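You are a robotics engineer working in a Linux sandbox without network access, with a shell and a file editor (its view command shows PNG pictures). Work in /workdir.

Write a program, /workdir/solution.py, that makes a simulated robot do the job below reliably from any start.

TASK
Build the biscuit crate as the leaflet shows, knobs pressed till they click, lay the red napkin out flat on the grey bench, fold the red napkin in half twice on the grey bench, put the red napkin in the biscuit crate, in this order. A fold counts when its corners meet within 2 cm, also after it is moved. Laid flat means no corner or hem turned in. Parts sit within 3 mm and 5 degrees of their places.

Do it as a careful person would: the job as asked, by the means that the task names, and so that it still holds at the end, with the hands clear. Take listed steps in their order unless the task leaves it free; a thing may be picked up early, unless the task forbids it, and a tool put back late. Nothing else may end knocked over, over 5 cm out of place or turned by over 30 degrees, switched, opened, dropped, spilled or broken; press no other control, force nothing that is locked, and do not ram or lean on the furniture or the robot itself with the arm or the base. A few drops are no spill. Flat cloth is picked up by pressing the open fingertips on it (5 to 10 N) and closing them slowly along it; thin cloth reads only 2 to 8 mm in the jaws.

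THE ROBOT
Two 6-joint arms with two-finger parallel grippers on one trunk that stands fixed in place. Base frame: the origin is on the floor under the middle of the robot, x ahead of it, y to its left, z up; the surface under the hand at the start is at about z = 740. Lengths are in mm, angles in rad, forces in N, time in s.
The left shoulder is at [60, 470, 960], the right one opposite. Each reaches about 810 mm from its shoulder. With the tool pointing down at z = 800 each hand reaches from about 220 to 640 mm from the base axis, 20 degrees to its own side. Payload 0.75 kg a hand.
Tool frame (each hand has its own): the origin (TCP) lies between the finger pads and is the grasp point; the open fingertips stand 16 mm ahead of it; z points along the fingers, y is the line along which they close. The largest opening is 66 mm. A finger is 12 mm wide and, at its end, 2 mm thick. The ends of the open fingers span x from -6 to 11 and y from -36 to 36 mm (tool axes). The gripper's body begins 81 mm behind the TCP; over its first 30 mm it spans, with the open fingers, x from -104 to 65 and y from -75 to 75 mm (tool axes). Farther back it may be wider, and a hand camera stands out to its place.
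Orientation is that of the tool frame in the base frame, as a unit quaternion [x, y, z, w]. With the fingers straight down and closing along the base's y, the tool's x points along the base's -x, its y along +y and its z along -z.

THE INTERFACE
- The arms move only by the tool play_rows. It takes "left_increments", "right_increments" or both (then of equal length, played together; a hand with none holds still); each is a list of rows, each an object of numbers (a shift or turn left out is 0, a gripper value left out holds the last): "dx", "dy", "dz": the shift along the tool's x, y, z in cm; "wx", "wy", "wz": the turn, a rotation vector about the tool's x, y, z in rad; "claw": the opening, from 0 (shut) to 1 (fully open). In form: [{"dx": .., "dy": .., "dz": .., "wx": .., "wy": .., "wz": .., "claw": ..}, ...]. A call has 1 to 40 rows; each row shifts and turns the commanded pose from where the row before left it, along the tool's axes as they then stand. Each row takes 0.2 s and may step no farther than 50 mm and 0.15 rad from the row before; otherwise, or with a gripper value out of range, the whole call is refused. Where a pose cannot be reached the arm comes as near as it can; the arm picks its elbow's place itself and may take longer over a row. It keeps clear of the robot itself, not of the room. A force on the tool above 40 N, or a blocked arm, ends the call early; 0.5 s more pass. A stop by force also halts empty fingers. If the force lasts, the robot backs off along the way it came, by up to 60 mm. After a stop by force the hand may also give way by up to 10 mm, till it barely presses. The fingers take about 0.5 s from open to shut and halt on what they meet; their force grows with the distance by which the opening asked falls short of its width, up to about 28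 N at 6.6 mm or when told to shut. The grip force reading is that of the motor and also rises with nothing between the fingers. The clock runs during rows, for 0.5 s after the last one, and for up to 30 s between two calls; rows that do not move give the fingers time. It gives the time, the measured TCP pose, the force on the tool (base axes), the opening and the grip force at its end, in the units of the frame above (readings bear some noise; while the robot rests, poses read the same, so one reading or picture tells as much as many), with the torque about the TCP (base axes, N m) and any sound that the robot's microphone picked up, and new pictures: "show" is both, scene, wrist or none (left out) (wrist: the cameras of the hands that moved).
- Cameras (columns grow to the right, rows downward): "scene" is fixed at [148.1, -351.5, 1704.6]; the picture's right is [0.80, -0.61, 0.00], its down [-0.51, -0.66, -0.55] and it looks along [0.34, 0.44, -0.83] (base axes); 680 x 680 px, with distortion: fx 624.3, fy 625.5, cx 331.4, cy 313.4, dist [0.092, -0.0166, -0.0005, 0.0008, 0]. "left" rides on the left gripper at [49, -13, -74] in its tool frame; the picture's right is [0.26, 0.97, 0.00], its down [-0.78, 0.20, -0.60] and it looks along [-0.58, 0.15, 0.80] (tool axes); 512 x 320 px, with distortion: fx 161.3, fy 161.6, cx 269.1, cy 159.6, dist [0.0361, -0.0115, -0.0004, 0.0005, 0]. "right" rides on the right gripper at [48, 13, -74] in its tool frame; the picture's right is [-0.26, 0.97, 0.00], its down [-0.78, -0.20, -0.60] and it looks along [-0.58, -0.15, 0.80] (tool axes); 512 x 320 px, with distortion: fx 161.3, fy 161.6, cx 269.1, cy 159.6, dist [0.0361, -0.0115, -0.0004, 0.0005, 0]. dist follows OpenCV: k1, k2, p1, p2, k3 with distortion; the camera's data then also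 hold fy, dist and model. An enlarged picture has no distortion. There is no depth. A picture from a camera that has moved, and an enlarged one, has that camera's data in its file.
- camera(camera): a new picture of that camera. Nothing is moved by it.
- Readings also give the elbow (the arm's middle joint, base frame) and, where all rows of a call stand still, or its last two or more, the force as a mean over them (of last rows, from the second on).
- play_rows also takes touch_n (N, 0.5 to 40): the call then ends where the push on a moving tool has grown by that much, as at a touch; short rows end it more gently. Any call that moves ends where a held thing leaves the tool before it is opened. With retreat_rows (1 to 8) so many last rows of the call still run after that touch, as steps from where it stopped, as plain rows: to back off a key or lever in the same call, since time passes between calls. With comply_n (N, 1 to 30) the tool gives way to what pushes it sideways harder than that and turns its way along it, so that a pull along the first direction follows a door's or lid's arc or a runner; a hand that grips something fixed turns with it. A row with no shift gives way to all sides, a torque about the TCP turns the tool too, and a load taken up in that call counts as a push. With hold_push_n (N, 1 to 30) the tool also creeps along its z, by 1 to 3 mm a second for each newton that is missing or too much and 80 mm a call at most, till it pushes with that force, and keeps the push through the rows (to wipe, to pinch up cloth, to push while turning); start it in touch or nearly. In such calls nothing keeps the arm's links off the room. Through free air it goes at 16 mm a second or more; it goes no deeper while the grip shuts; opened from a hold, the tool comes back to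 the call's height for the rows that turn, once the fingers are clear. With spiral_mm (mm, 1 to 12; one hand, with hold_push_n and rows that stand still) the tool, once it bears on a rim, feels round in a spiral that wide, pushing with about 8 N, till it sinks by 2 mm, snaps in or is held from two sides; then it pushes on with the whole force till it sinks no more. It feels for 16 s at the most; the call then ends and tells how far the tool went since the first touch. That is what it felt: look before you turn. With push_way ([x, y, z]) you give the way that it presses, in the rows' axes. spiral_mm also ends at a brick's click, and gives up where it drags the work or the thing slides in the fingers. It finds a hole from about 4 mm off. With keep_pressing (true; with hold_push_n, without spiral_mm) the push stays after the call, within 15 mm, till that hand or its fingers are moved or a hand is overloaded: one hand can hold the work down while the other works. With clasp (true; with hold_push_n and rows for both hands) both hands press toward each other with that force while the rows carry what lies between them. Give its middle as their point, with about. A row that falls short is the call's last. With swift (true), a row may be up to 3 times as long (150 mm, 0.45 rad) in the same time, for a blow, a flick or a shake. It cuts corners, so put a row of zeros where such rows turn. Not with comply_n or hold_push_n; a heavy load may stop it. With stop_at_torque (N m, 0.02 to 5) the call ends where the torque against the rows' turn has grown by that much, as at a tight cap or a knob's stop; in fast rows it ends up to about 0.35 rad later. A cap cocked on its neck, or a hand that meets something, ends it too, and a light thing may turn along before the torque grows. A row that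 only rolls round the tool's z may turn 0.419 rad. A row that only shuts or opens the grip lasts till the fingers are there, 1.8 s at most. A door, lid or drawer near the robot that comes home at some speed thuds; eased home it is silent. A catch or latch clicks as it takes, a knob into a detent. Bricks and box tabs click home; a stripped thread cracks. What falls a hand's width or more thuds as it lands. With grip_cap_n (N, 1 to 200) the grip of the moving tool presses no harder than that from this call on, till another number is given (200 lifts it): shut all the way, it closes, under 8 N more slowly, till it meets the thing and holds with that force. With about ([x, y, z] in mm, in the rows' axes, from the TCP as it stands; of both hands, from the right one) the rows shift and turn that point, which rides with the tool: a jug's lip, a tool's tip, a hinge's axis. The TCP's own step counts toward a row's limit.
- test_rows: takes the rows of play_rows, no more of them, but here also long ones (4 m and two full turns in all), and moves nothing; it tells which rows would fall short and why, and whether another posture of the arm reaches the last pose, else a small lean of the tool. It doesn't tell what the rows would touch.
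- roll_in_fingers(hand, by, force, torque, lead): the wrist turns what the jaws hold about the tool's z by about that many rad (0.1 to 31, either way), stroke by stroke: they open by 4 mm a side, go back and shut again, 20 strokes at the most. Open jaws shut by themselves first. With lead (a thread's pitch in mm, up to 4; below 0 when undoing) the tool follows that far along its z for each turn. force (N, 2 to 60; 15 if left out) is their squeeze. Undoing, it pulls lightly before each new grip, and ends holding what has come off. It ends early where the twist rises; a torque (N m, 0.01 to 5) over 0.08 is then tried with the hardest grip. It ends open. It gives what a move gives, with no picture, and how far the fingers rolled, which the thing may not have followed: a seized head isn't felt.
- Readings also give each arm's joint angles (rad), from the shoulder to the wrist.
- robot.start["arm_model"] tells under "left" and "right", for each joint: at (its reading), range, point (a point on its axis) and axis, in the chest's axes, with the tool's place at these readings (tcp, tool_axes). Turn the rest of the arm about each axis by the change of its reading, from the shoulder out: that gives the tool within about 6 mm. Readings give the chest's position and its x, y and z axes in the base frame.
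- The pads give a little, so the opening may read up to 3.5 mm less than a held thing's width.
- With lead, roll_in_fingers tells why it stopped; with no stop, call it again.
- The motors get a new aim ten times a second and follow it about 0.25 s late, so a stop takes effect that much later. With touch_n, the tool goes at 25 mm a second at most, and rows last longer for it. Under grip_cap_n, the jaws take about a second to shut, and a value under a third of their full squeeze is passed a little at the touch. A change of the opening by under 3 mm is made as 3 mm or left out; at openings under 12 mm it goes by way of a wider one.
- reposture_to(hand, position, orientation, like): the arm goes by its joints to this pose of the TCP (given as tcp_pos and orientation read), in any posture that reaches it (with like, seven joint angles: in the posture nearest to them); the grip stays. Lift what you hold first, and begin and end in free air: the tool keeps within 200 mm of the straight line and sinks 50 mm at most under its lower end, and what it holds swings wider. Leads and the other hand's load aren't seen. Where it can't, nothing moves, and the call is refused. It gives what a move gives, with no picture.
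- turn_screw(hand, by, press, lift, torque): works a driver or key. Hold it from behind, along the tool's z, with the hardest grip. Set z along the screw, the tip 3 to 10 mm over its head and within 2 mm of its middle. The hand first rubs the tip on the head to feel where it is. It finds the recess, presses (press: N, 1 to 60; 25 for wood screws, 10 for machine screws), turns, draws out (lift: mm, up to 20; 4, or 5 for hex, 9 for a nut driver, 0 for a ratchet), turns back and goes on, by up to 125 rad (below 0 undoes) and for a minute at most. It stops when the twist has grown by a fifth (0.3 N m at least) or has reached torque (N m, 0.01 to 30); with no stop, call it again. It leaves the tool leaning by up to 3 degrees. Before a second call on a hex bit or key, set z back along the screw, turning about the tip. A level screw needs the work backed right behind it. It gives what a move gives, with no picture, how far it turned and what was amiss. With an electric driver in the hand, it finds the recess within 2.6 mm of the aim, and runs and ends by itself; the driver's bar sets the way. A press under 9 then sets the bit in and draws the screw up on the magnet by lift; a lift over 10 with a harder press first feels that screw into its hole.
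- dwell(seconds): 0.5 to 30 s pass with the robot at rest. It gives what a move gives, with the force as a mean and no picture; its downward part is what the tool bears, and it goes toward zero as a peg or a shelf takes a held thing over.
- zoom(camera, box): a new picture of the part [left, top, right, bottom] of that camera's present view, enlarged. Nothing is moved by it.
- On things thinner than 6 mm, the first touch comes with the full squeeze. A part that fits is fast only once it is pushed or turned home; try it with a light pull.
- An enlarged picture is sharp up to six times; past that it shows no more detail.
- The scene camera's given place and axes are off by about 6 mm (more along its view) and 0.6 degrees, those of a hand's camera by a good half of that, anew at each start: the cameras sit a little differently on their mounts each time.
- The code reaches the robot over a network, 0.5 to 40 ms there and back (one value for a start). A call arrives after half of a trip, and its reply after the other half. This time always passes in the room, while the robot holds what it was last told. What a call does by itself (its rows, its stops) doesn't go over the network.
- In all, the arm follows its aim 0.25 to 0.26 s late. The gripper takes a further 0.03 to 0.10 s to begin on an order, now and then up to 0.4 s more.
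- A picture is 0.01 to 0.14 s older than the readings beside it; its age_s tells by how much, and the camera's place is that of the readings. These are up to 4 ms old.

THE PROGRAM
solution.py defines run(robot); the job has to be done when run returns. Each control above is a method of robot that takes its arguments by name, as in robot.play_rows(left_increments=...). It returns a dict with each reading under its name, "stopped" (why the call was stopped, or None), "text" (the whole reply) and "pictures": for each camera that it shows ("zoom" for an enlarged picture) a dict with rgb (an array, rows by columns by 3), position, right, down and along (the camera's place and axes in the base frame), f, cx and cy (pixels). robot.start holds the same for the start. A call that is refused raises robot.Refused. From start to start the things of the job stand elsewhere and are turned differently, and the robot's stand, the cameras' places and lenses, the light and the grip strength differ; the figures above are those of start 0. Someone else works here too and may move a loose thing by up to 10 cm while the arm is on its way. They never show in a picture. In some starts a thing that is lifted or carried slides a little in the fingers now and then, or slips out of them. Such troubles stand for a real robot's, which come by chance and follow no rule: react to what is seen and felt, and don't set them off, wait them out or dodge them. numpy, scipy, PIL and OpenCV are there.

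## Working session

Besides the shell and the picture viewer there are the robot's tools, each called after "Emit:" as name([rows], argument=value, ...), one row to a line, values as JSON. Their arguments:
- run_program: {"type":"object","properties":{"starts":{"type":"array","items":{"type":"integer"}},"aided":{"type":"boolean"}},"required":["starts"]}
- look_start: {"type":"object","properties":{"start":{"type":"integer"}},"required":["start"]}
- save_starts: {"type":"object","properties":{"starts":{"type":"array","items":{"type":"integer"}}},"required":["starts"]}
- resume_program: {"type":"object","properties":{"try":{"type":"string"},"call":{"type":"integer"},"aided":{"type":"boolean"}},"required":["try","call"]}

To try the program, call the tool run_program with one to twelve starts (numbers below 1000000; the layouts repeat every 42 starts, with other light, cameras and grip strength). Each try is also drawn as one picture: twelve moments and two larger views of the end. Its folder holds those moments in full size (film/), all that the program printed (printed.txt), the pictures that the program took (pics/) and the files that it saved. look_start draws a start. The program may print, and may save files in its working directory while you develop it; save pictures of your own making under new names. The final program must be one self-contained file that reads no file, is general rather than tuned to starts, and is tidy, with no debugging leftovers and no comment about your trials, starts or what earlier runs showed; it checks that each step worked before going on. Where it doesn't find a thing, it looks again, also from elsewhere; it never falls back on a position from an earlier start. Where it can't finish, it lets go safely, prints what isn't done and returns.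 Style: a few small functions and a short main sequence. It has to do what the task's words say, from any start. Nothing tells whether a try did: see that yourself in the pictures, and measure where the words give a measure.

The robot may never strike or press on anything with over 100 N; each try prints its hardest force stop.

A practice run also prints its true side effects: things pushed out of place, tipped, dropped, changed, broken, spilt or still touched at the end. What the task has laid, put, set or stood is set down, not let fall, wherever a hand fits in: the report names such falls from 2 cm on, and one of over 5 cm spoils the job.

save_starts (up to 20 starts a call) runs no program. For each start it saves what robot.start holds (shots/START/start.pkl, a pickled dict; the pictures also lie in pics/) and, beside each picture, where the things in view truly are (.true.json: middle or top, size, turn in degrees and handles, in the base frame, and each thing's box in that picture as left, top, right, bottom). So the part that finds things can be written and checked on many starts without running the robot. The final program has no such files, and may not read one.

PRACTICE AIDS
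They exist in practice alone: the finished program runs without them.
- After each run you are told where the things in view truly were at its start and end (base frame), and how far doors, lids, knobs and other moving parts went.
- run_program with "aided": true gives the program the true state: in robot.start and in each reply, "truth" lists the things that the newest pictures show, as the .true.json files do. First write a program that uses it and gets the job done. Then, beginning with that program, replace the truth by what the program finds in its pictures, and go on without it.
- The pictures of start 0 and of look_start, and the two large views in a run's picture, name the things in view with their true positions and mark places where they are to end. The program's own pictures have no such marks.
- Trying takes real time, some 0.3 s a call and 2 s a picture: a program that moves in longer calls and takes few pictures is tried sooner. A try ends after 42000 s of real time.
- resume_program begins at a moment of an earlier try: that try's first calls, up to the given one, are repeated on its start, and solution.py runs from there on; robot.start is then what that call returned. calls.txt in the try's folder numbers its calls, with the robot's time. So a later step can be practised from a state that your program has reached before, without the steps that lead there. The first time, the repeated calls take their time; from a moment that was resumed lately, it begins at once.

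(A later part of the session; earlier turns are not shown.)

```bash
cd /workdir; cat lib/n_flat.py lib/dev.py exp/g1.py exp/ft.py exp/f1.py exp/e9.py
```

```text
# ---------------------------------------------------------------- laying the napkin flat

BRINK, NEAR_HEM = 252.0, 278.0             # the bench begins before the one; the napkin is laid behind the other
INSET = 26.0                             # a corner is held this far along its hem
SPAN = SIDE - INSET - DEPTH - 6          # how far apart the hands are when they hold two corners of one hem


def side_of(arm):
    return 1 if arm.side == "left" else -1


def by_corner(T, along=INSET):
    """The places on a corner's two hems where it can be taken, each with the heading into the cloth."""
    return [(apply(T, along * hem), heading(T[:3, :3] @ inward)) for hem, inward in ((X, Y), (Y, X))]


def hardship(cell, arm, hem):
    return footing(cell, arm, hem[0] + (DEPTH / 2 - 7) * level(hem[1]), hem[1], DEPTH + 16)[0] + 10 * (hem[0][0] - 16 * level(hem[1])[0] < BRINK)


def take_best(cell, offers):
    """Of offers (cost, arm, place on the napkin's edge), takes the one that is easiest. Gives the arm, or None."""
    rated = [(cost + hardship(cell, arm, hem) + cell.chance.uniform(0, 0.7), arm, hem) for cost, arm, hem in offers]
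    cost, arm, hem = min(rated, key=lambda offer: offer[0], default=(np.inf, None, None))
    log('take best', cost, arm and arm.side, hem)
    return arm if cost < 9 and scoop(cell, {arm: hem}, DEPTH + cell.chance.uniform(0, 8)) else None


def edge_offers(look, arms):
    """Places all round the napkin's outline, the outermost the cheapest."""
    outline, middle = look.outline(), look.points.mean(0)
    far = np.linalg.norm(outline - middle, axis=1)
    picks = np.flatnonzero(far == ndimage.maximum_filter1d(far, 25, mode="wrap"))
    inward = lambda p: heading(look.points[np.linalg.norm(look.points - p, axis=1) < 45].mean(0) - p)
    return [(5 - 3 * far[i] / far.max(), arm, (outline[i], inward(outline[i]))) for i in np.union1d(picks, np.arange(0, len(far), 60)) for arm in arms]


def corner_offers(corners, arms):
    return [(40 * max(differs - 0.13, 0), arm, hem) for differs, T, _ in corners for hem in by_corner(T) for arm in arms]


def hang(arm):
    """Lifts the napkin till it hangs free from one hand."""
    now = stance_of(arm)
    inward = now[5] + 90 * arm.inner
    glide({arm: [holding(arm, [min(now[0], 590), now[1], z], inward) for z in (BENCH + 200, BENCH + 445)]}, 22)


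def trail(arm, start, end):
    """Lowers the hanging napkin at one place and draws it out toward another, so that its lowest corner lies open behind."""
    start, end = np.r_[start, BENCH], np.r_[end, BENCH]
    inward, now = heading(start - end), stance_of(arm)
    over = holding(arm, start + 445 * Z, inward)
    glide({arm: [holding(arm, [now[0], max(now[1], min(start[1], -190)), now[2]], now[5] + 90 * arm.inner), over]}, 22, 4)
    glide({arm: [holding(arm, start + k * (end - start) + up * Z, inward) for k, up in ((0, 400), (0.13, 360), (1, 120))]})


def straight_run(look, T, hem):
    """How far a corner's hem runs straight along the napkin's outline."""
    outline = apply(inv(T), look.outline())
    along = outline[np.abs(outline @ (X + Y - hem)) < 7] @ hem
    along = np.sort(np.r_[20, along[along > 20], np.inf])
    return along[np.argmax(np.diff(along) > 14)]


def both_at(hands, x, up, inward, half=SPAN / 2, toe=0):
    """Stances for two hands side by side, the cloth leaving them toward a heading."""
    return {arm: holding(arm, [x, side_of(arm) * half, BENCH + up], inward - side_of(arm) * toe * np.cos(np.radians(inward))) for arm in hands}


def carry(stops, **options):
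    return glide({arm: [stop[arm] for stop in stops] for arm in stops[0]}, **options)


def lift_both(cell):
    glide({arm: [eased(arm, moved(arm, max(BENCH + 110 - stance_of(arm)[2], 0) * Z))] for arm in cell.arms}, rest=0)


def lay_out(cell, toe):
    """Hangs the napkin from the two corners that the hands hold, and brushes it down onto the bench toward the robot."""
    at = lambda *stops: [both_at(cell.arms, x, up, 0, toe=toe) for x, up in stops]
    lift_both(cell)
    carry(at((480, 330), (640, 320)), step=24, rest=4)
    nap(cell.robot, 'hang2')
    carry(at((635, 285), (555, 255), (465, 205), (375, 115), (325, 50), (NEAR_HEM + DEPTH, 14)), step=12)
    let_go(*cell.arms)


def next_corner(cell, holder):
    """With one corner in a hand, gets a neighbouring one into the other. The opposite corner trails behind; held beside that one,
    the napkin hangs with one of its other corners lowest, and laid down, it shows that corner."""
    other, side = next(arm for arm in cell.arms if arm is not holder), side_of(holder)
    park(other)
    hang(holder)
    trail(holder, (345, -115 * side), (560, 200 * side))
    nap(cell.robot, 'kite')
    for _ in range(3):
        look = look_down(cell, [other])
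        tails = [T for _, T, _ in look.corners() if np.linalg.norm(T[:3, 3] - stance_of(holder)[:3]) > 340]
        runs = [(min(straight_run(look, T, hem) - 22, 110), T, k) for T in tails[:1] for k, hem in enumerate((X, Y))]
        log('runs', [r[0] for r in runs])
        offers = [((110 - run) / 20, other, by_corner(T, max(run, 55))[k]) for run, T, k in runs if run > 35]
        if not has_cloth([holder]) or not offers:
            return False
        if take_best(cell, offers):
            break
    else:
        return False
    at = lambda *stops: [both_at(cell.arms, x, up, 180, 148, 50) for x, up in stops]
    lift_both(cell)
    carry(at((400, 290), (290, 275)), step=20, rest=3)
    carry(at((290, 225), (420, 130), (560, 30)))
    nap(cell.robot, 'tri')
    let_go(other)
    for _ in range(3):
        near = [corner for corner in look_down(cell, [other]).corners() if corner[1][0, 3] < 400]
        near = sorted(near, key=lambda corner: corner[1][0, 3])[:1]
        if not has_cloth([holder]) or not near:
            return False
        if take_best(cell, corner_offers(near, [other])):
            return True
    return False


def take_hem(cell, corners):
    """Takes two corners that lie open at the ends of one hem, one with each hand."""
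    offers = []
    for (_, left, _), (_, right, _) in itertools.permutations(corners, 2):
        across = left[:3, 3] - right[:3, 3]
        if 270 < np.linalg.norm(across) < SIDE + 15 and across[1] > 0.65 * np.linalg.norm(across):
            hems = [max(by_corner(T), key=lambda hem: (hem[0] - T[:3, 3]) @ way) for T, way in ((left, -across), (right, across))]
            if all(abs(level(inward) @ unit(across)) < 0.45 for _, inward in hems) and level(hems[0][1]) @ level(hems[1][1]) > 0:
                offers.append((sum(map(hardship, [cell] * 2, cell.arms, hems)) - level(hems[0][1])[0] + cell.chance.uniform(0, 1), hems))
    cost, hems = min(offers, key=lambda offer: offer[0], default=(np.inf, None))
    log('take hem', cost, hems)
    return None if cost > 12 else scoop(cell, dict(zip(cell.arms, hems)))


def lay_flat(cell):
    """Works on the napkin, however it lies, till it is flat."""
    for _ in range(14):
        look = look_down(cell)
        nap(cell.robot, 'round')
        if lies_flat(look):
            return look
        corners = look.corners()
        log('CORNERS', [(round(d, 2), T[:2, 3].round(), round(heading(T[:, 0])), n) for d, T, n in corners])
        taken = take_hem(cell, corners) if look.area > 0.56 * SIDE ** 2 else None
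        if taken is None:
            holder = take_best(cell, corner_offers(corners, cell.arms) + edge_offers(look, cell.arms))
            if holder and next_corner(cell, holder):
                lay_out(cell, 45)
            elif holder:
                let_go(holder)
        elif taken:
            lay_out(cell, 0)
    raise Failed("the napkin is not laid flat")


import time, pickle, os
np.set_printoptions(precision=1, suppress=True, linewidth=200)
LOG = open('log.txt', 'w')
CLOCK = [0.0, 0]
def log(*a):
    print('%4.0f #%d' % tuple(CLOCK), *['%.2f' % x if isinstance(x, float) else x for x in a], file=LOG); LOG.flush()
class Spy:
    def __init__(s, robot): s.r = robot; s.start = robot.start; s.Refused = robot.Refused
    def __getattr__(s, n):
        f = getattr(s.r, n)
        def g(**k):
            CLOCK[1] += 1
            r = f(**k)
            if 'clock' in r: CLOCK[0] = r['clock']
            if r.get('stopped'): log('   STOP', n, r['stopped'][:150])
            for l in r.get('text', '').split('\n'):
                if 'sound' in l or 'hear' in l: log('   SOUND', l[:150])
            return r
        return g
def rep(a, tag=''):
    g = gap(a.goal, a.pose)
    log(tag, a.side[0], 'p', a.pose[:3, 3], 'err', g[:3], np.degrees(g[3:]), 'F', a.force, 'w', a.width)
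def truths(robot, cam='scene'):
    return robot.camera(camera=cam).get('truth', [])
def truth(robot, name, cam='scene'):
    return [t for t in truths(robot, cam) if t['name'] == name]
def true_frame(t,z=740,dyaw=90):
    return frame([*t['centre'][:2],z],turn(Z,t['yaw']+dyaw))
def deg(g): return np.r_[g[:3], np.degrees(g[3:])]
def draw(name, views, things, others=()):
    ims=[]
    for pic, eye in views:
        im = pic.rgb.copy()
        for t in things:
            pts,px,n,free=visible_edges(t,list(things)+[o for o in others if o not in things],pic,eye.T,False)
            for p,f in zip(px,free):
                x,y=p.astype(int); im[y:y+2,x:x+2]=(0,255,255) if f else (0,0,255)
        k=400/im.shape[0]
        ims.append(cv2.resize(im,None,fx=k,fy=k,interpolation=cv2.INTER_AREA if k<1 else cv2.INTER_CUBIC))
    cv2.imwrite('v%04d_%s.jpg' % (CLOCK[1], name), np.hstack(ims)[..., ::-1])
def checkpoint(cell, name):
    import copy
    r = cell.robot
    for o in (cell, cell.scene, *cell.arms, *[a.camera for a in cell.arms]): o.robot = None
    shapes = {id(globals()[n]): n for n in ('BASE', 'RAIL', 'RED', 'CREAM', 'GREEN', 'KNOB', 'RACK')}
    state = dict(call=CLOCK[1], scene_eye=cell.scene_eye, things=[(t.T, shapes[id(t.shape)], cell.built.get(t)) for t in cell.things],
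                 arms=[{k: v for k, v in a.__dict__.items() if k not in ('camera', 'robot', 'holding')} for a in cell.arms], start=r.start)
    for o in (cell, cell.scene, *cell.arms, *[a.camera for a in cell.arms]): o.robot = r
    pickle.dump(state, open(name + '.pkl', 'wb')); log('CHECKPOINT', name)
def restore(robot, path, call=None):
    state = pickle.load(open(path, 'rb')); now = robot.start
    robot.start = state['start']; CLOCK[1] = call or state['call']
    cell = Cell(robot); cell.scene_eye = state['scene_eye']
    for a, d in zip(cell.arms, state['arms']): a.__dict__.update(d)
    if call:
        now = robot.dwell(seconds=0.5)
        for a in cell.arms:
            a.read(now); a.goal, a.q, a.aim, a.at, a.trim = a.pose, a.joints, a.told(a.joints), a.joints, np.zeros(6)
    for T, n, place in state['things']:
        t = Guess(T, globals()[n]); cell.things.append(t)
        if place is not None: cell.built[t] = place
        if n == 'BASE': cell.base = t
        if n == 'RACK': cell.rack = t
    return cell
def draw_look(look, middle, half, name='look', marks=()):
    h = half * 1.15; n = 330 if half > 120 else 200
    xs = middle[0] + np.linspace(h, -h, n); ys = middle[1] + np.linspace(h, -h, n)
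    P = np.stack(np.broadcast_arrays(xs[:, None], ys[None, :], 741.), -1)
    im = cv2.remap(look.picture.rgb, (look.picture.project(P, look.eye) - 0.5).astype(np.float32), None, cv2.INTER_LINEAR)
    px = lambda p: (int((middle[1] + h - p[1]) * (n - 1) / (2 * h)), int((middle[0] + h - p[0]) * (n - 1) / (2 * h)))
    for T in marks:
        if np.ndim(T) == 1: cv2.circle(im, px(T), 3, (0, 0, 255), 1)
        else:
            for d in (X, Y): cv2.line(im, px(T[:3, 3]), px(apply(T, 30 * d)), (0, 0, 255), 1)
    cv2.imwrite(('v%04d_%s.jpg' if half > 120 or PEEK[0] else 'h%04d_%s.jpg') % (CLOCK[1], name), im[..., ::-1])
    p = look.picture
    if not marks: pickle.dump(dict(rgb=p.rgb, f=p.f, centre=p.centre, eye=look.eye, white=p.white, middle=middle, half=half), open('v%04d_%s.pkl' % (CLOCK[1], name), 'wb'))
def snap(arm, at, tag, half=55):
    pic = arm.camera.shoot(arm.camera.box_round(np.asarray(at) + block([-half, half], [-half, half], [0, 25]), arm.eye(arm.joints), 0))
    cv2.imwrite('p%04d_%s.jpg' % (CLOCK[1], tag), pic.rgb[..., ::-1])
def gaps(robot, tag):
    t = nap(robot, tag)
    if t:
        C = np.array(t['own_corners'])
        log('      gaps', [round(float(np.linalg.norm(C[i] - C[j]))) for i, j in ((0, 1), (0, 2), (0, 3), (1, 2), (1, 3), (2, 3))])
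def nap(robot, tag='', box=None):
    r = robot.camera(camera='scene')
    if tag in ('hang2', 'end') or tag[0] == '!': cv2.imwrite('v%04d_s_%s.jpg' % (CLOCK[1], tag), np.asarray(r['pictures']['scene']['rgb'])[..., ::-1])
    for t in r.get('truth', []):
        if 'napkin' in t['name']:
            log('   NAP', tag, np.array(t['own_corners']).astype(int).tolist(), t['lies_open'], t['top_z']); return t
PEEK = [False]
def peek(arms, tag, half=40):
    if PEEK[0]:
        for a in arms: snap(a, stance_of(a)[:3] - 8 * Z, tag + a.side[0], half); rep(a, '    ' + tag)


def run(robot):
    robot = Spy(robot)
    cell = restore(robot, '/workdir/runs/020_start3/swapped.pkl'); L, R = cell.arms
    cell.room_over = relief(cell.things)
    lay_flat(cell); gaps(robot, 'flat')
    checkpoint(cell, 'flat')


def survey_cloth(cell, middle=(440, 0), half=260):
    park(*[a for a in cell.arms if abs(a.goal[1, 3]) < 440 or a.goal[2, 3] < 1000])
    return look_with(cell, None, np.array(middle, float), half)


def arc(arm, a, b, depth, stops, tip=0.0):
    way = heading(b - a); a, b = a + depth * level(way), b - depth * level(way)
    s = np.linalg.norm(b - a) / 2
    back = np.cross(Z, level(way))[:2]
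    return [holding(arm, a + (b - a) * k + z * s * Z, way, tip * max(2 * k - 1, 0) * back) for k, z in stops]


def release2(ways, height, opening=44, stroke=45):
    glide({arm: [moved(arm, (BENCH + height + 8 - stance_of(arm)[2]) * Z)] for arm in ways}, step=6)
    for arm in ways: arm.settle()
    glide({arm: [moved(arm, -8 * Z)] for arm in ways}, step=3)
    play({arm: [shifted(arm.goal, k * opening / 2 * level(way)) for k in (0.3, 0.6, 1, 1, 1)] for arm, way in ways.items()}, opening * np.array([0.5, 0.8, 1, 1, 1]))
    peek(ways, 'open')
    glide({arm: [eased(arm, moved(arm, stroke * level(way)))] for arm, way in ways.items()}, step=6, rest=0)
    peek(ways, 'stroked')
    glide({arm: [eased(arm, moved(arm, (HOVER - BENCH - 15) * Z))] for arm in ways}, step=20, rest=0)


def fold(cell, moves, sides, depth, inners, height, tip=0.0):
    ways = {a: heading(m[1] - m[0]) for a, m in moves.items()}
    if not scoop(cell, {a: (m[0], ways[a]) for a, m in moves.items()}, depth, inners): return False
    glide({a: arc(a, *m, depth, ((0.1, 0.27), (0.3, 0.66), (0.5, 0.9), (0.75, 0.68))) for a, m in moves.items()}, 10, 2); gaps(cell.robot, 'top')
    for a, m in moves.items():
        look = look_with(cell, a, m[1], 70)
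        e = look.edge(m[1], ways[a] + 180)
        s = look.edge(m[1] + sides[a] - 20 * level(ways[a]), heading(-sides[a]))
        log('  target', m[1], e, s, None if s is None else (s - m[1] - sides[a]) @ unit(sides[a]))
        if e is not None: m[1] = e
    glide({a: arc(a, *m, depth, ((0.92, 0.35), (1, 0.14)), tip) for a, m in moves.items()}, 10); gaps(cell.robot, 'over')
    peek(moves, 'over', 50)
    release2(ways, height)
    return True


def run(robot):
    robot = Spy(robot)
    cell = restore(robot, '/workdir/runs/039_start3/flat.pkl'); L, R = cell.arms
    cell.room_over = relief(cell.things)
    PEEK[0] = True
    for _ in range(3):
        look = survey_cloth(cell); gaps(robot, 'flat')
        C = look.box(); log('corners', C.ravel())
        n = unit(C[3] + C[2] - C[1] - C[0])
        moves = {R: C[[1, 0]] + 24 * n, L: C[[2, 3]] - 24 * n}
        if fold(cell, moves, {R: -24 * n, L: 24 * n}, 27, {L: -1, R: 1}, 5): break
    look = survey_cloth(cell); gaps(robot, 'fold1'); log(look.box().ravel())
    checkpoint(cell, 'fold1')


def run(robot):
    robot = Spy(robot)
    cell = Cell(robot); L, R = cell.arms
    park(R); park(L)
    parts = survey(cell)
    calibrate(cell, L, cell.base); park(L); calibrate(cell, R, cell.base)
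    try:
        watch_from(cell, -110)
        move_crate(cell, L, CRATE_AT)
        build_walls(cell, parts)
        checkpoint(cell, 'walls')
        fit_knobs(cell)
    except Failed as e:
        log('FAILED', e); print('FAILED', e); return
    park(L)
    checkpoint(cell, 'knobs')
```

```bash
cd /workdir; cat lib/d_shape.py lib/f_parts.py lib/i_find.py lib/j_crate.py
```

```text
# ---------------------------------------------------------------- shapes

def block(xs, ys, zs):
    return np.array([[x, y, z] for x in xs for y in ys for z in zs], float)


def lathe(profile, at=(0, 0), sides=32):
    a = np.arange(sides) * 2 * np.pi / sides
    return np.array([[at[0] + r * np.cos(t), at[1] + r * np.sin(t), z] for r, z in profile for t in a])


def slab(outline, ys):
    return np.array([[x, y, z] for x, z in outline for y in ys], float)


class Shape:
    """A rigid thing of one colour, made of convex solids, with sample points on its edges."""

    def __init__(self, colour, solids, holes=(), spacing=1.5):
        self.colour, self.corners = colour, np.vstack(solids)
        hulls = [ConvexHull(s) for s in solids]
        self.solids = [h.equations[np.unique(h.equations.round(4), axis=0, return_index=True)[1]] for h in hulls]
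        self.vertices = [h.points[h.vertices] for h in hulls]
        self.balls = [(s.mean(0), np.linalg.norm(s - s.mean(0), axis=1).max()) for s in solids]
        samples = np.vstack([self.edge_samples(h, spacing) for h in hulls])
        points, faces = samples[:, :3], samples[:, 6:].reshape(-1, 2, 3)
        bare = (self.distance(points + 0.2 * faces[:, 0]) > 0.02) & (self.distance(points + 0.2 * faces[:, 1]) > 0.02)
        samples = np.vstack([samples[bare]] + [self.rim_samples(*hole) for hole in holes])
        self.points, self.along, self.faces = samples[:, :3], samples[:, 3:6], samples[:, 6:].reshape(-1, 2, 3)
        self.rim = np.arange(len(samples)) >= bare.sum()
        self.sharp = (self.faces[:, 0] * self.faces[:, 1]).sum(1) < 0.75

    @staticmethod
    def edge_samples(hull, spacing):
        rows = []
        for i, (corners, neighbours) in enumerate(zip(hull.simplices, hull.neighbors)):
            for k, j in enumerate(neighbours):
                n, m = hull.equations[i, :3], hull.equations[j, :3]
                if j > i and n @ m < 0.9999:
                    a, b = hull.points[np.delete(corners, k)]
                    count = max(1, int(np.linalg.norm(b - a) / spacing))
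                    rows += [np.r_[a + (b - a) * (s + 0.5) / count, unit(b - a), n, m] for s in range(count)]
        return np.array(rows)

    @staticmethod
    def rim_samples(centre, radius):
        return np.array([np.r_[centre + radius * level(a), level(a + 90), Z, Z] for a in range(0, 360, 15)])

    def distance(self, points):
        """About how far each point lies outside the shape."""
        return np.min([(points @ p[:, :3].T + p[:, 3]).max(1) for p in self.solids], axis=0)

    def crossed(self, starts, ways, shrink=0.12):
        """Which of the segments from starts to starts + ways pass through the shape."""
        hit = np.zeros(len(starts), bool)
        lengths = (ways ** 2).sum(1)
        for planes, (centre, radius) in zip(self.solids, self.balls):
            nearest = np.clip(((centre - starts) * ways).sum(1) / lengths, 0, 1)
            i = np.flatnonzero(~hit & (((starts + nearest[:, None] * ways - centre) ** 2).sum(1) < radius ** 2))
            rate = ways[i] @ planes[:, :3].T + 1e-9
            t = -(starts[i] @ planes[:, :3].T + planes[:, 3] + shrink) / rate
            hit[i] = np.where(rate < 0, t, 0).max(1, initial=0) < np.where(rate > 0, t, 1).min(1, initial=1)
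        return hit


# ---------------------------------------------------------------- the parts of the crate

FLOOR, POST_TOP, PEG_TOP, PITCH = 8.0, 58.6, 77.6, 115.0     # heights over the bench; grooves and pegs lie at +-PITCH


def base_shape():
    plate = np.vstack([block([-125.5, 125.5], [-125.5, 125.5], [0, FLOOR]), block([-126, 126], [-126, 126], [0.5, 7.5])])
    ribs = [slab([(a, FLOOR), (b, FLOOR), (a, POST_TOP - 4), (b, POST_TOP - 4), (a + 1.5, POST_TOP), (b - 1.5, POST_TOP)],
                 [104, 110]) for a, b in ((104, 111.6), (118.4, 126))]
    post = [block([110, 126], [110, 126], [FLOOR, POST_TOP]), *ribs, *(rib[:, [1, 0, 2]] for rib in ribs),
            lathe([(3.9, POST_TOP), (3.9, PEG_TOP - 3), (2.8, PEG_TOP)], (PITCH, PITCH))]
    return Shape("wood", [plate] + [solid @ turn(Z, 90 * k).T for k in range(4) for solid in post])


def side_shape(colour):
    arch = slab([(90 * np.cos(a), 50 + 22 * np.sin(a)) for a in np.linspace(0, np.pi, 25)], [-3, 3])
    return Shape(colour, [block([-109, 109], [-3, 3], [0, 50])] + [arch] * (colour == "cream"))


def rail_shape():
    leg = [(46.8, 8), (37.3, 8), (37.3, 32)] + [(35.5 + 11.3 * np.cos(a), 30.7 + 11.3 * np.sin(a)) for a in np.linspace(0, np.pi / 2, 5)]
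    solids = [block([-126, 126], [-11, 11], [0, 8]), block([-37.5, 37.5], [-6, 6], [32, 42])]
    return Shape("brown", solids + [slab([(s * x, z) for x, z in leg], [-6, 6]) for s in (1, -1)],
                 holes=[(np.array([s * PITCH, 0, 8]), 4.35) for s in (1, -1)])


BASE, RAIL = base_shape(), rail_shape()
RED, CREAM, GREEN = map(side_shape, ("red", "cream", "green"))
KNOB = Shape("red", [lathe([(8.8, 0), (8.8, 10.7)]), lathe([(8.8, 10.7), (11, 15.4), (11, 20), (7.8, 26), (3, 28)])])
BULB = np.array([0, 0, 17.7])            # the middle of a knob's head
RACK = Shape("grey", [block([-121, 121], [-68, 68], [0, 11.5])])
BOARD = Shape("grey", [block([-185, 135], [-75, 150], [-8, 0]), block([-100, 100], [75, 150], [0, 12])]
              + [lathe([(3, 0), (3, 8)], (-165, 37.5 + y), 8) for y in (-80, -27, 27, 80)], spacing=50)


# ---------------------------------------------------------------- finding the parts

KIT = ((GREEN, -90, 8), (CREAM, -55, 8), (RED, -20, 8), (GREEN, 15, 8), (RAIL, 53, 20), (RAIL, 96, 20))   # as they stand on their board


def survey(cell):
    """Finds the base and the board of parts, and with them the scene camera's true place."""
    picture = cell.scene.shoot()
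    base = Guess(frame([450, 100, BENCH]), BASE)
    parts = [Guess(frame([475, 400 + y, BENCH + z]), shape) for shape, y, z in KIT]
    rack = Guess(parts[1].T @ frame(17.5 * Y), RACK)
    scores = search(picture, picture.eye, [base], 250, range(-45, 45, 3)), search(picture, picture.eye, parts + [rack], 220, range(-30, 31, 3))
    cell.things = [base, *parts, rack]
    views = cell.views([base.corners, np.vstack([p.corners for p in parts])], trust=25)
    for reaches in (NEAR, CLOSE):
        base.expect(base.T, (8, 8, 0), (0, 0, 3))
        for part in parts:
            part.expect(part.T, (8, 8, 0), (0.2, 0, 2))
        cell.fit(views, [base, *parts], reaches)
    rack.T = parts[1].T @ frame(17.5 * Y)
    cell.scene_eye = views[0][1].T
    draw('survey', views, cell.things[:-1], cell.things)
    log('survey', *scores, [round(t.share, 2) for t in cell.things], deg(gap(views[0][1].prior, views[0][1].T)))
    cell.base, cell.rack = base, rack
    cell.left.wall = max(cell.left.wall, parts[-1].T[1, 3] + 100)
    return parts


# ---------------------------------------------------------------- sides and rails

CRATE_AT = frame([398, 72, BENCH], turn(Z, -3))      # where the left arm reaches all of the crate
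CARRY = BENCH + 165                                  # with the tool this high, what it carries clears the crate


def strain(q):
    """How awkward a posture is: near a joint's end, with the elbow stretched, or with the wrist straight."""
    room = np.minimum(q - LIMITS[:, 0], LIMITS[:, 1] - q)
    return 10 * np.maximum(0.25 - room, 0).sum() + 3 * max(1.0 - q[2], 0) + 6 * max(0.5 - abs(q[4]), 0) + 0.5 * (q[4] < 0) + 0.1 * abs(q[5])


def column(arm, T, top):
    """The strain of going straight down to T from the height top, and the posture up there."""
    start = arm.posture(T)
    postures = None if start is None else arm.postures(line(T, shifted(T, (top - T[2, 3]) * Z), step=45), start)
    return (np.inf, None) if postures is None else (max(map(strain, [start] + postures)), postures[-1])


def swing_over(arm, T, top):
    cost, q = column(arm, T, top)
    if q is None:
        raise Failed(f"the {arm.side} arm cannot reach {T[:3, 3].round()}")
    arm.swing(shifted(T, (top - T[2, 3]) * Z), q)


def grip_height(part):
    return 35.0 if part.shape is RAIL else part.shape.corners[:, 2].max() - 9


def wall_holds(part):
    """The ways to hold a side or a rail in its middle, leaning along it, each with a cost."""
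    return [((lean / 18) ** 2, frame(grip_height(part) * Z, turn(Y, lean) @ pointing_down(flip)) @ frame(-3 * X))
            for flip in (0, 180) for lean in range(-40, 41, 5)]


def cheapest(arm, ways):
    """Of ways (cost, tool pose at the start, at the end, ...), the one that is easiest for the arm."""
    def effort(way):
        (a, first), (b, last) = (column(arm, T, max(CARRY, T[2, 3] + 50)) for T in way[1:3])
        return way[0] + a + b + (0.3 * np.abs(first - last).max() if np.isfinite(a + b) else 0)
    cost, best = min(((effort(way), way) for way in ways), key=lambda pair: pair[0])
    log('plan', cost, best[0])
    if not np.isfinite(cost):
        raise Failed(f"a part of the crate is out of the {arm.side} arm's reach")
    return best


def watch_from(cell, bearing):
    """Turns a hand's camera on the crate: the left one from the left, else the right one."""
    cell.watcher = cell.left if bearing > 0 else cell.right
    poses = [aimed(cell.watcher, cell.base.T[:3, 3] + 40 * Z, distance, bearing, elevation) for distance, elevation in ((400, 36), (450, 55), (560, 40))]
    cell.watcher.swing(next((T for T in poses if cell.watcher.posture(T) is not None), poses[0]))


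def find_crate(cell):
    """Checks that the crate is where it was, and looks for it if it is not."""
    base, arm = cell.base, cell.watcher
    for attempt in range(4):
        before = base.expect(base.T, (8, 8, 0), (0, 0, 3)).T
        cell.fit(cell.views([base.corners], cell.arms if attempt > 1 else [arm], scene=attempt > 0), [base], (12,) + NEAR)
        log('crate', attempt, base.share, deg(gap(before, base.T))[[0, 1, 5]])
        if base.share > 0.3:
            return cell.place_crate(base.T)
        cell.place_crate(before)
        picture, eye = (arm.camera.shoot(), arm.eye(arm.joints)) if attempt == 1 else (cell.scene.shoot(), cell.scene_eye)
        search(picture, eye, [base, *cell.built], 140, range(-45, 45, 3))
    raise Failed("the crate is not to be seen")


def crate_holds(cell):
    """Where the crate, as far as it is built, can be held to draw it along."""
    if not cell.built:
        return [(0, frame([-PITCH, y, 45], pointing_down(yaw))) for y in (-PITCH, PITCH) for yaw in (0, 90, -90)]
    tops = {tuple(place[:2, 3]): (part, place) for part, place in cell.built.items() if part.shape is not KNOB}
    return [(cost, place @ hold) for part, place in tops.values() for cost, hold in wall_holds(part)]


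def move_crate(cell, arm, goal):
    """Draws the crate over the bench, going past the goal by as much as it lags."""
    base = cell.base
    arrived = lambda: np.all(np.abs(gap(base.T, goal)[[0, 1, 5]]) < [9, 9, 0.1])
    for _ in range(4):
        log('move', deg(gap(base.T, goal))[[0, 1, 5]])
        if arrived():
            return
        hold = cheapest(arm, [(cost, base.T @ hold, goal @ hold, hold) for cost, hold in crate_holds(cell)])[3]
        swing_over(arm, base.T @ hold, CARRY + 15)
        arm.move(shifted(base.T @ hold, 60 * Z), width=46, rest=1)
        before = base.T
        find_crate(cell)
        if np.linalg.norm(gap(before, base.T)[:3]) < 8:
            arm.move(base.T @ hold, step=8, rest=1)
            arm.grip(0, 4)
            rep(arm, 'post')
            for _ in range(4 if arm.width > 3 else 0):
                start = arm.goal @ inv(hold)
                arm.play([T @ hold for T in line(start, nudged(start, gap(base.T, goal) * [1, 1, 0, 0, 0, 1]), step=5)])
                cell.place_crate(frame((arm.pose @ inv(hold))[:3, 3] * [1, 1, 0] + BENCH * Z, goal[:3, :3]))
                find_crate(cell)
                log('  dragged', deg(gap(base.T, goal))[[0, 1, 5]], arm.force)
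                if arrived():
                    break
            arm.relax()
            arm.grip(46)
        arm.rise(CARRY + 15)
        find_crate(cell)
    raise Failed("the crate does not come to where it is needed")


def take_part(cell, part, hold, opening):
    """Lifts a side or a rail off the board. Gives the tool's pose on it."""
    arm = cell.left
    swing_over(arm, part.T @ hold, CARRY)
    arm.move(shifted(part.T @ hold, 55 * Z), width=opening, rest=1)
    arm.settle()
    part.expect(part.T, (3, 3, 0), (0.2, 0, 1))
    views = cell.views([part.corners], [arm], scene=False)
    cell.fit(views, [part])
    draw('take', views, [part], cell.things)
    log('take', part.share, deg(gap(part.prior, part.T)))
    arm.move(shifted(part.T @ hold, 35 * Z), part.T @ hold, step=8, rest=1)
    arm.grip(0, 4)
    rep(arm, 'shut')
    hold = inv(part.T) @ arm.pose
    hold[1, 3] = 0
    arm.move(shifted(arm.goal, 25 * Z), step=6)
    arm.rise(CARRY + 25)
    rep(arm, 'lifted')
    return hold


def watch_part(cell, part, hold):
    """Looks at the part in the left hand and at the crate. Gives the tool's pose on the part."""
    arm, base = cell.left, cell.base
    arm.read(cell.robot.dwell(seconds=0.5))
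    if arm.width < 2.5:
        raise Failed("a part has slipped out of the fingers")
    part.expect(arm.pose @ inv(hold), (4, 1, 4), (0.7, 3, 0.7))
    base.expect(base.T, (3, 3, 0), (0, 0, 1))
    ends = [apply(part.T, block([x - 25, x + 25], [-20, 20], [-50, 40])) for x in (-105, 105)]
    views = cell.views(ends + [np.vstack([part.corners, base.corners])], [cell.right], scene=False)
    cell.fit(views, [part, base])
    cell.place_crate(base.T)
    draw('watch', views, [part, base], cell.things)
    log('  watch', part.share, base.share, 'part', deg(gap(part.prior, part.T)), 'base', deg(gap(base.prior, base.T))[[0, 1, 5]], 'err', gap(arm.goal, arm.pose)[:3], 'F', arm.force)
    return inv(part.T) @ arm.pose


def misfit(part, seat):
    """How far each end of a side or a rail is from its place, in the place's axes."""
    ends = np.array([-PITCH * X, PITCH * X])
    return apply(inv(seat) @ part.T, ends) - ends


def wiggle(arm, radius, twist):
    T = arm.goal
    circles = [np.r_[radius * min(1, a / 540) * level(a), 0, 0, twist * np.sin(np.radians(0.6 * a))] for a in range(0, 1080, 45)]
    arm.play([nudged(T, step) for step in circles] + [T, T], lead=False)


def fit_part(cell, part, place, bearing):
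    """Takes a side or a rail from the board and lowers it into its place (given in the base's frame)."""
    arm = cell.left
    opening, entry = (28, PEG_TOP - POST_TOP) if part.shape is RAIL else (20, POST_TOP - FLOOR)
    places = (place, place @ frame(R=turn(Z, 180)))
    hold, place = cheapest(arm, [(cost, part.T @ hold, cell.base.T @ p @ hold, hold, p) for cost, hold in wall_holds(part) for p in places])[3:]
    hold = take_part(cell, part, hold, opening)
    watch_from(cell, bearing)
    over = lambda up: shifted(cell.base.T @ place @ hold, up * Z)
    highest = lambda: misfit(part, cell.base.T @ place)[:, 2].max()
    swing_over(arm, over(0), max(CARRY, over(PEG_TOP - place[2, 3] + 35)[2, 3]))
    for attempt in range(5):
        for up, step in ((PEG_TOP - place[2, 3] + 14, 8), (entry + 6, 4)):
            arm.move(over(arm.goal[2, 3] - over(0)[2, 3] - 5), over(up), step=step, rest=1)
            arm.settle()
            hold = watch_part(cell, part, hold)
            log('   misfit', up, misfit(part, cell.base.T @ place).ravel())
        arm.move(over(entry + 4), over(entry - 10), step=2, rest=2)
        hold = watch_part(cell, part, hold)
        log('   misfit in', misfit(part, cell.base.T @ place).ravel())
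        if highest() > entry - 4.5:
            wiggle(arm, 2.5, 0.01)
            hold = watch_part(cell, part, hold)
            log('   misfit wiggled', misfit(part, cell.base.T @ place).ravel())
        if highest() <= entry - 4.5:
            arm.move(over(entry - 13), over(-4), step=4, rest=2)
            hold = watch_part(cell, part, hold)
            log('   misfit down', misfit(part, cell.base.T @ place).ravel())
            if highest() < 2.5:
                break
        arm.rise(over(PEG_TOP - place[2, 3] + 35)[2, 3], step=6)
    else:
        raise Failed("a side or a rail does not go into its place")
    arm.relax(1)
    arm.grip(opening + 4)
    arm.rise(CARRY)
    cell.built[part] = place
    cell.place_crate(cell.base.T)


def build_walls(cell, parts):
    green, cream, red, other_green, rail, other_rail = parts
    for part, x, y in ((cream, 1, 0), (red, -1, 0), (green, 0, 1), (other_green, 0, -1), (rail, 0, 1), (other_rail, 0, -1)):
        log('== part', part.shape.colour, x, y)
        place = frame([x * PITCH, y * PITCH, POST_TOP if part.shape is RAIL else FLOOR], turn(Z, 90 * x))
        fit_part(cell, part, place, -70 if x < 0 else -110)
```

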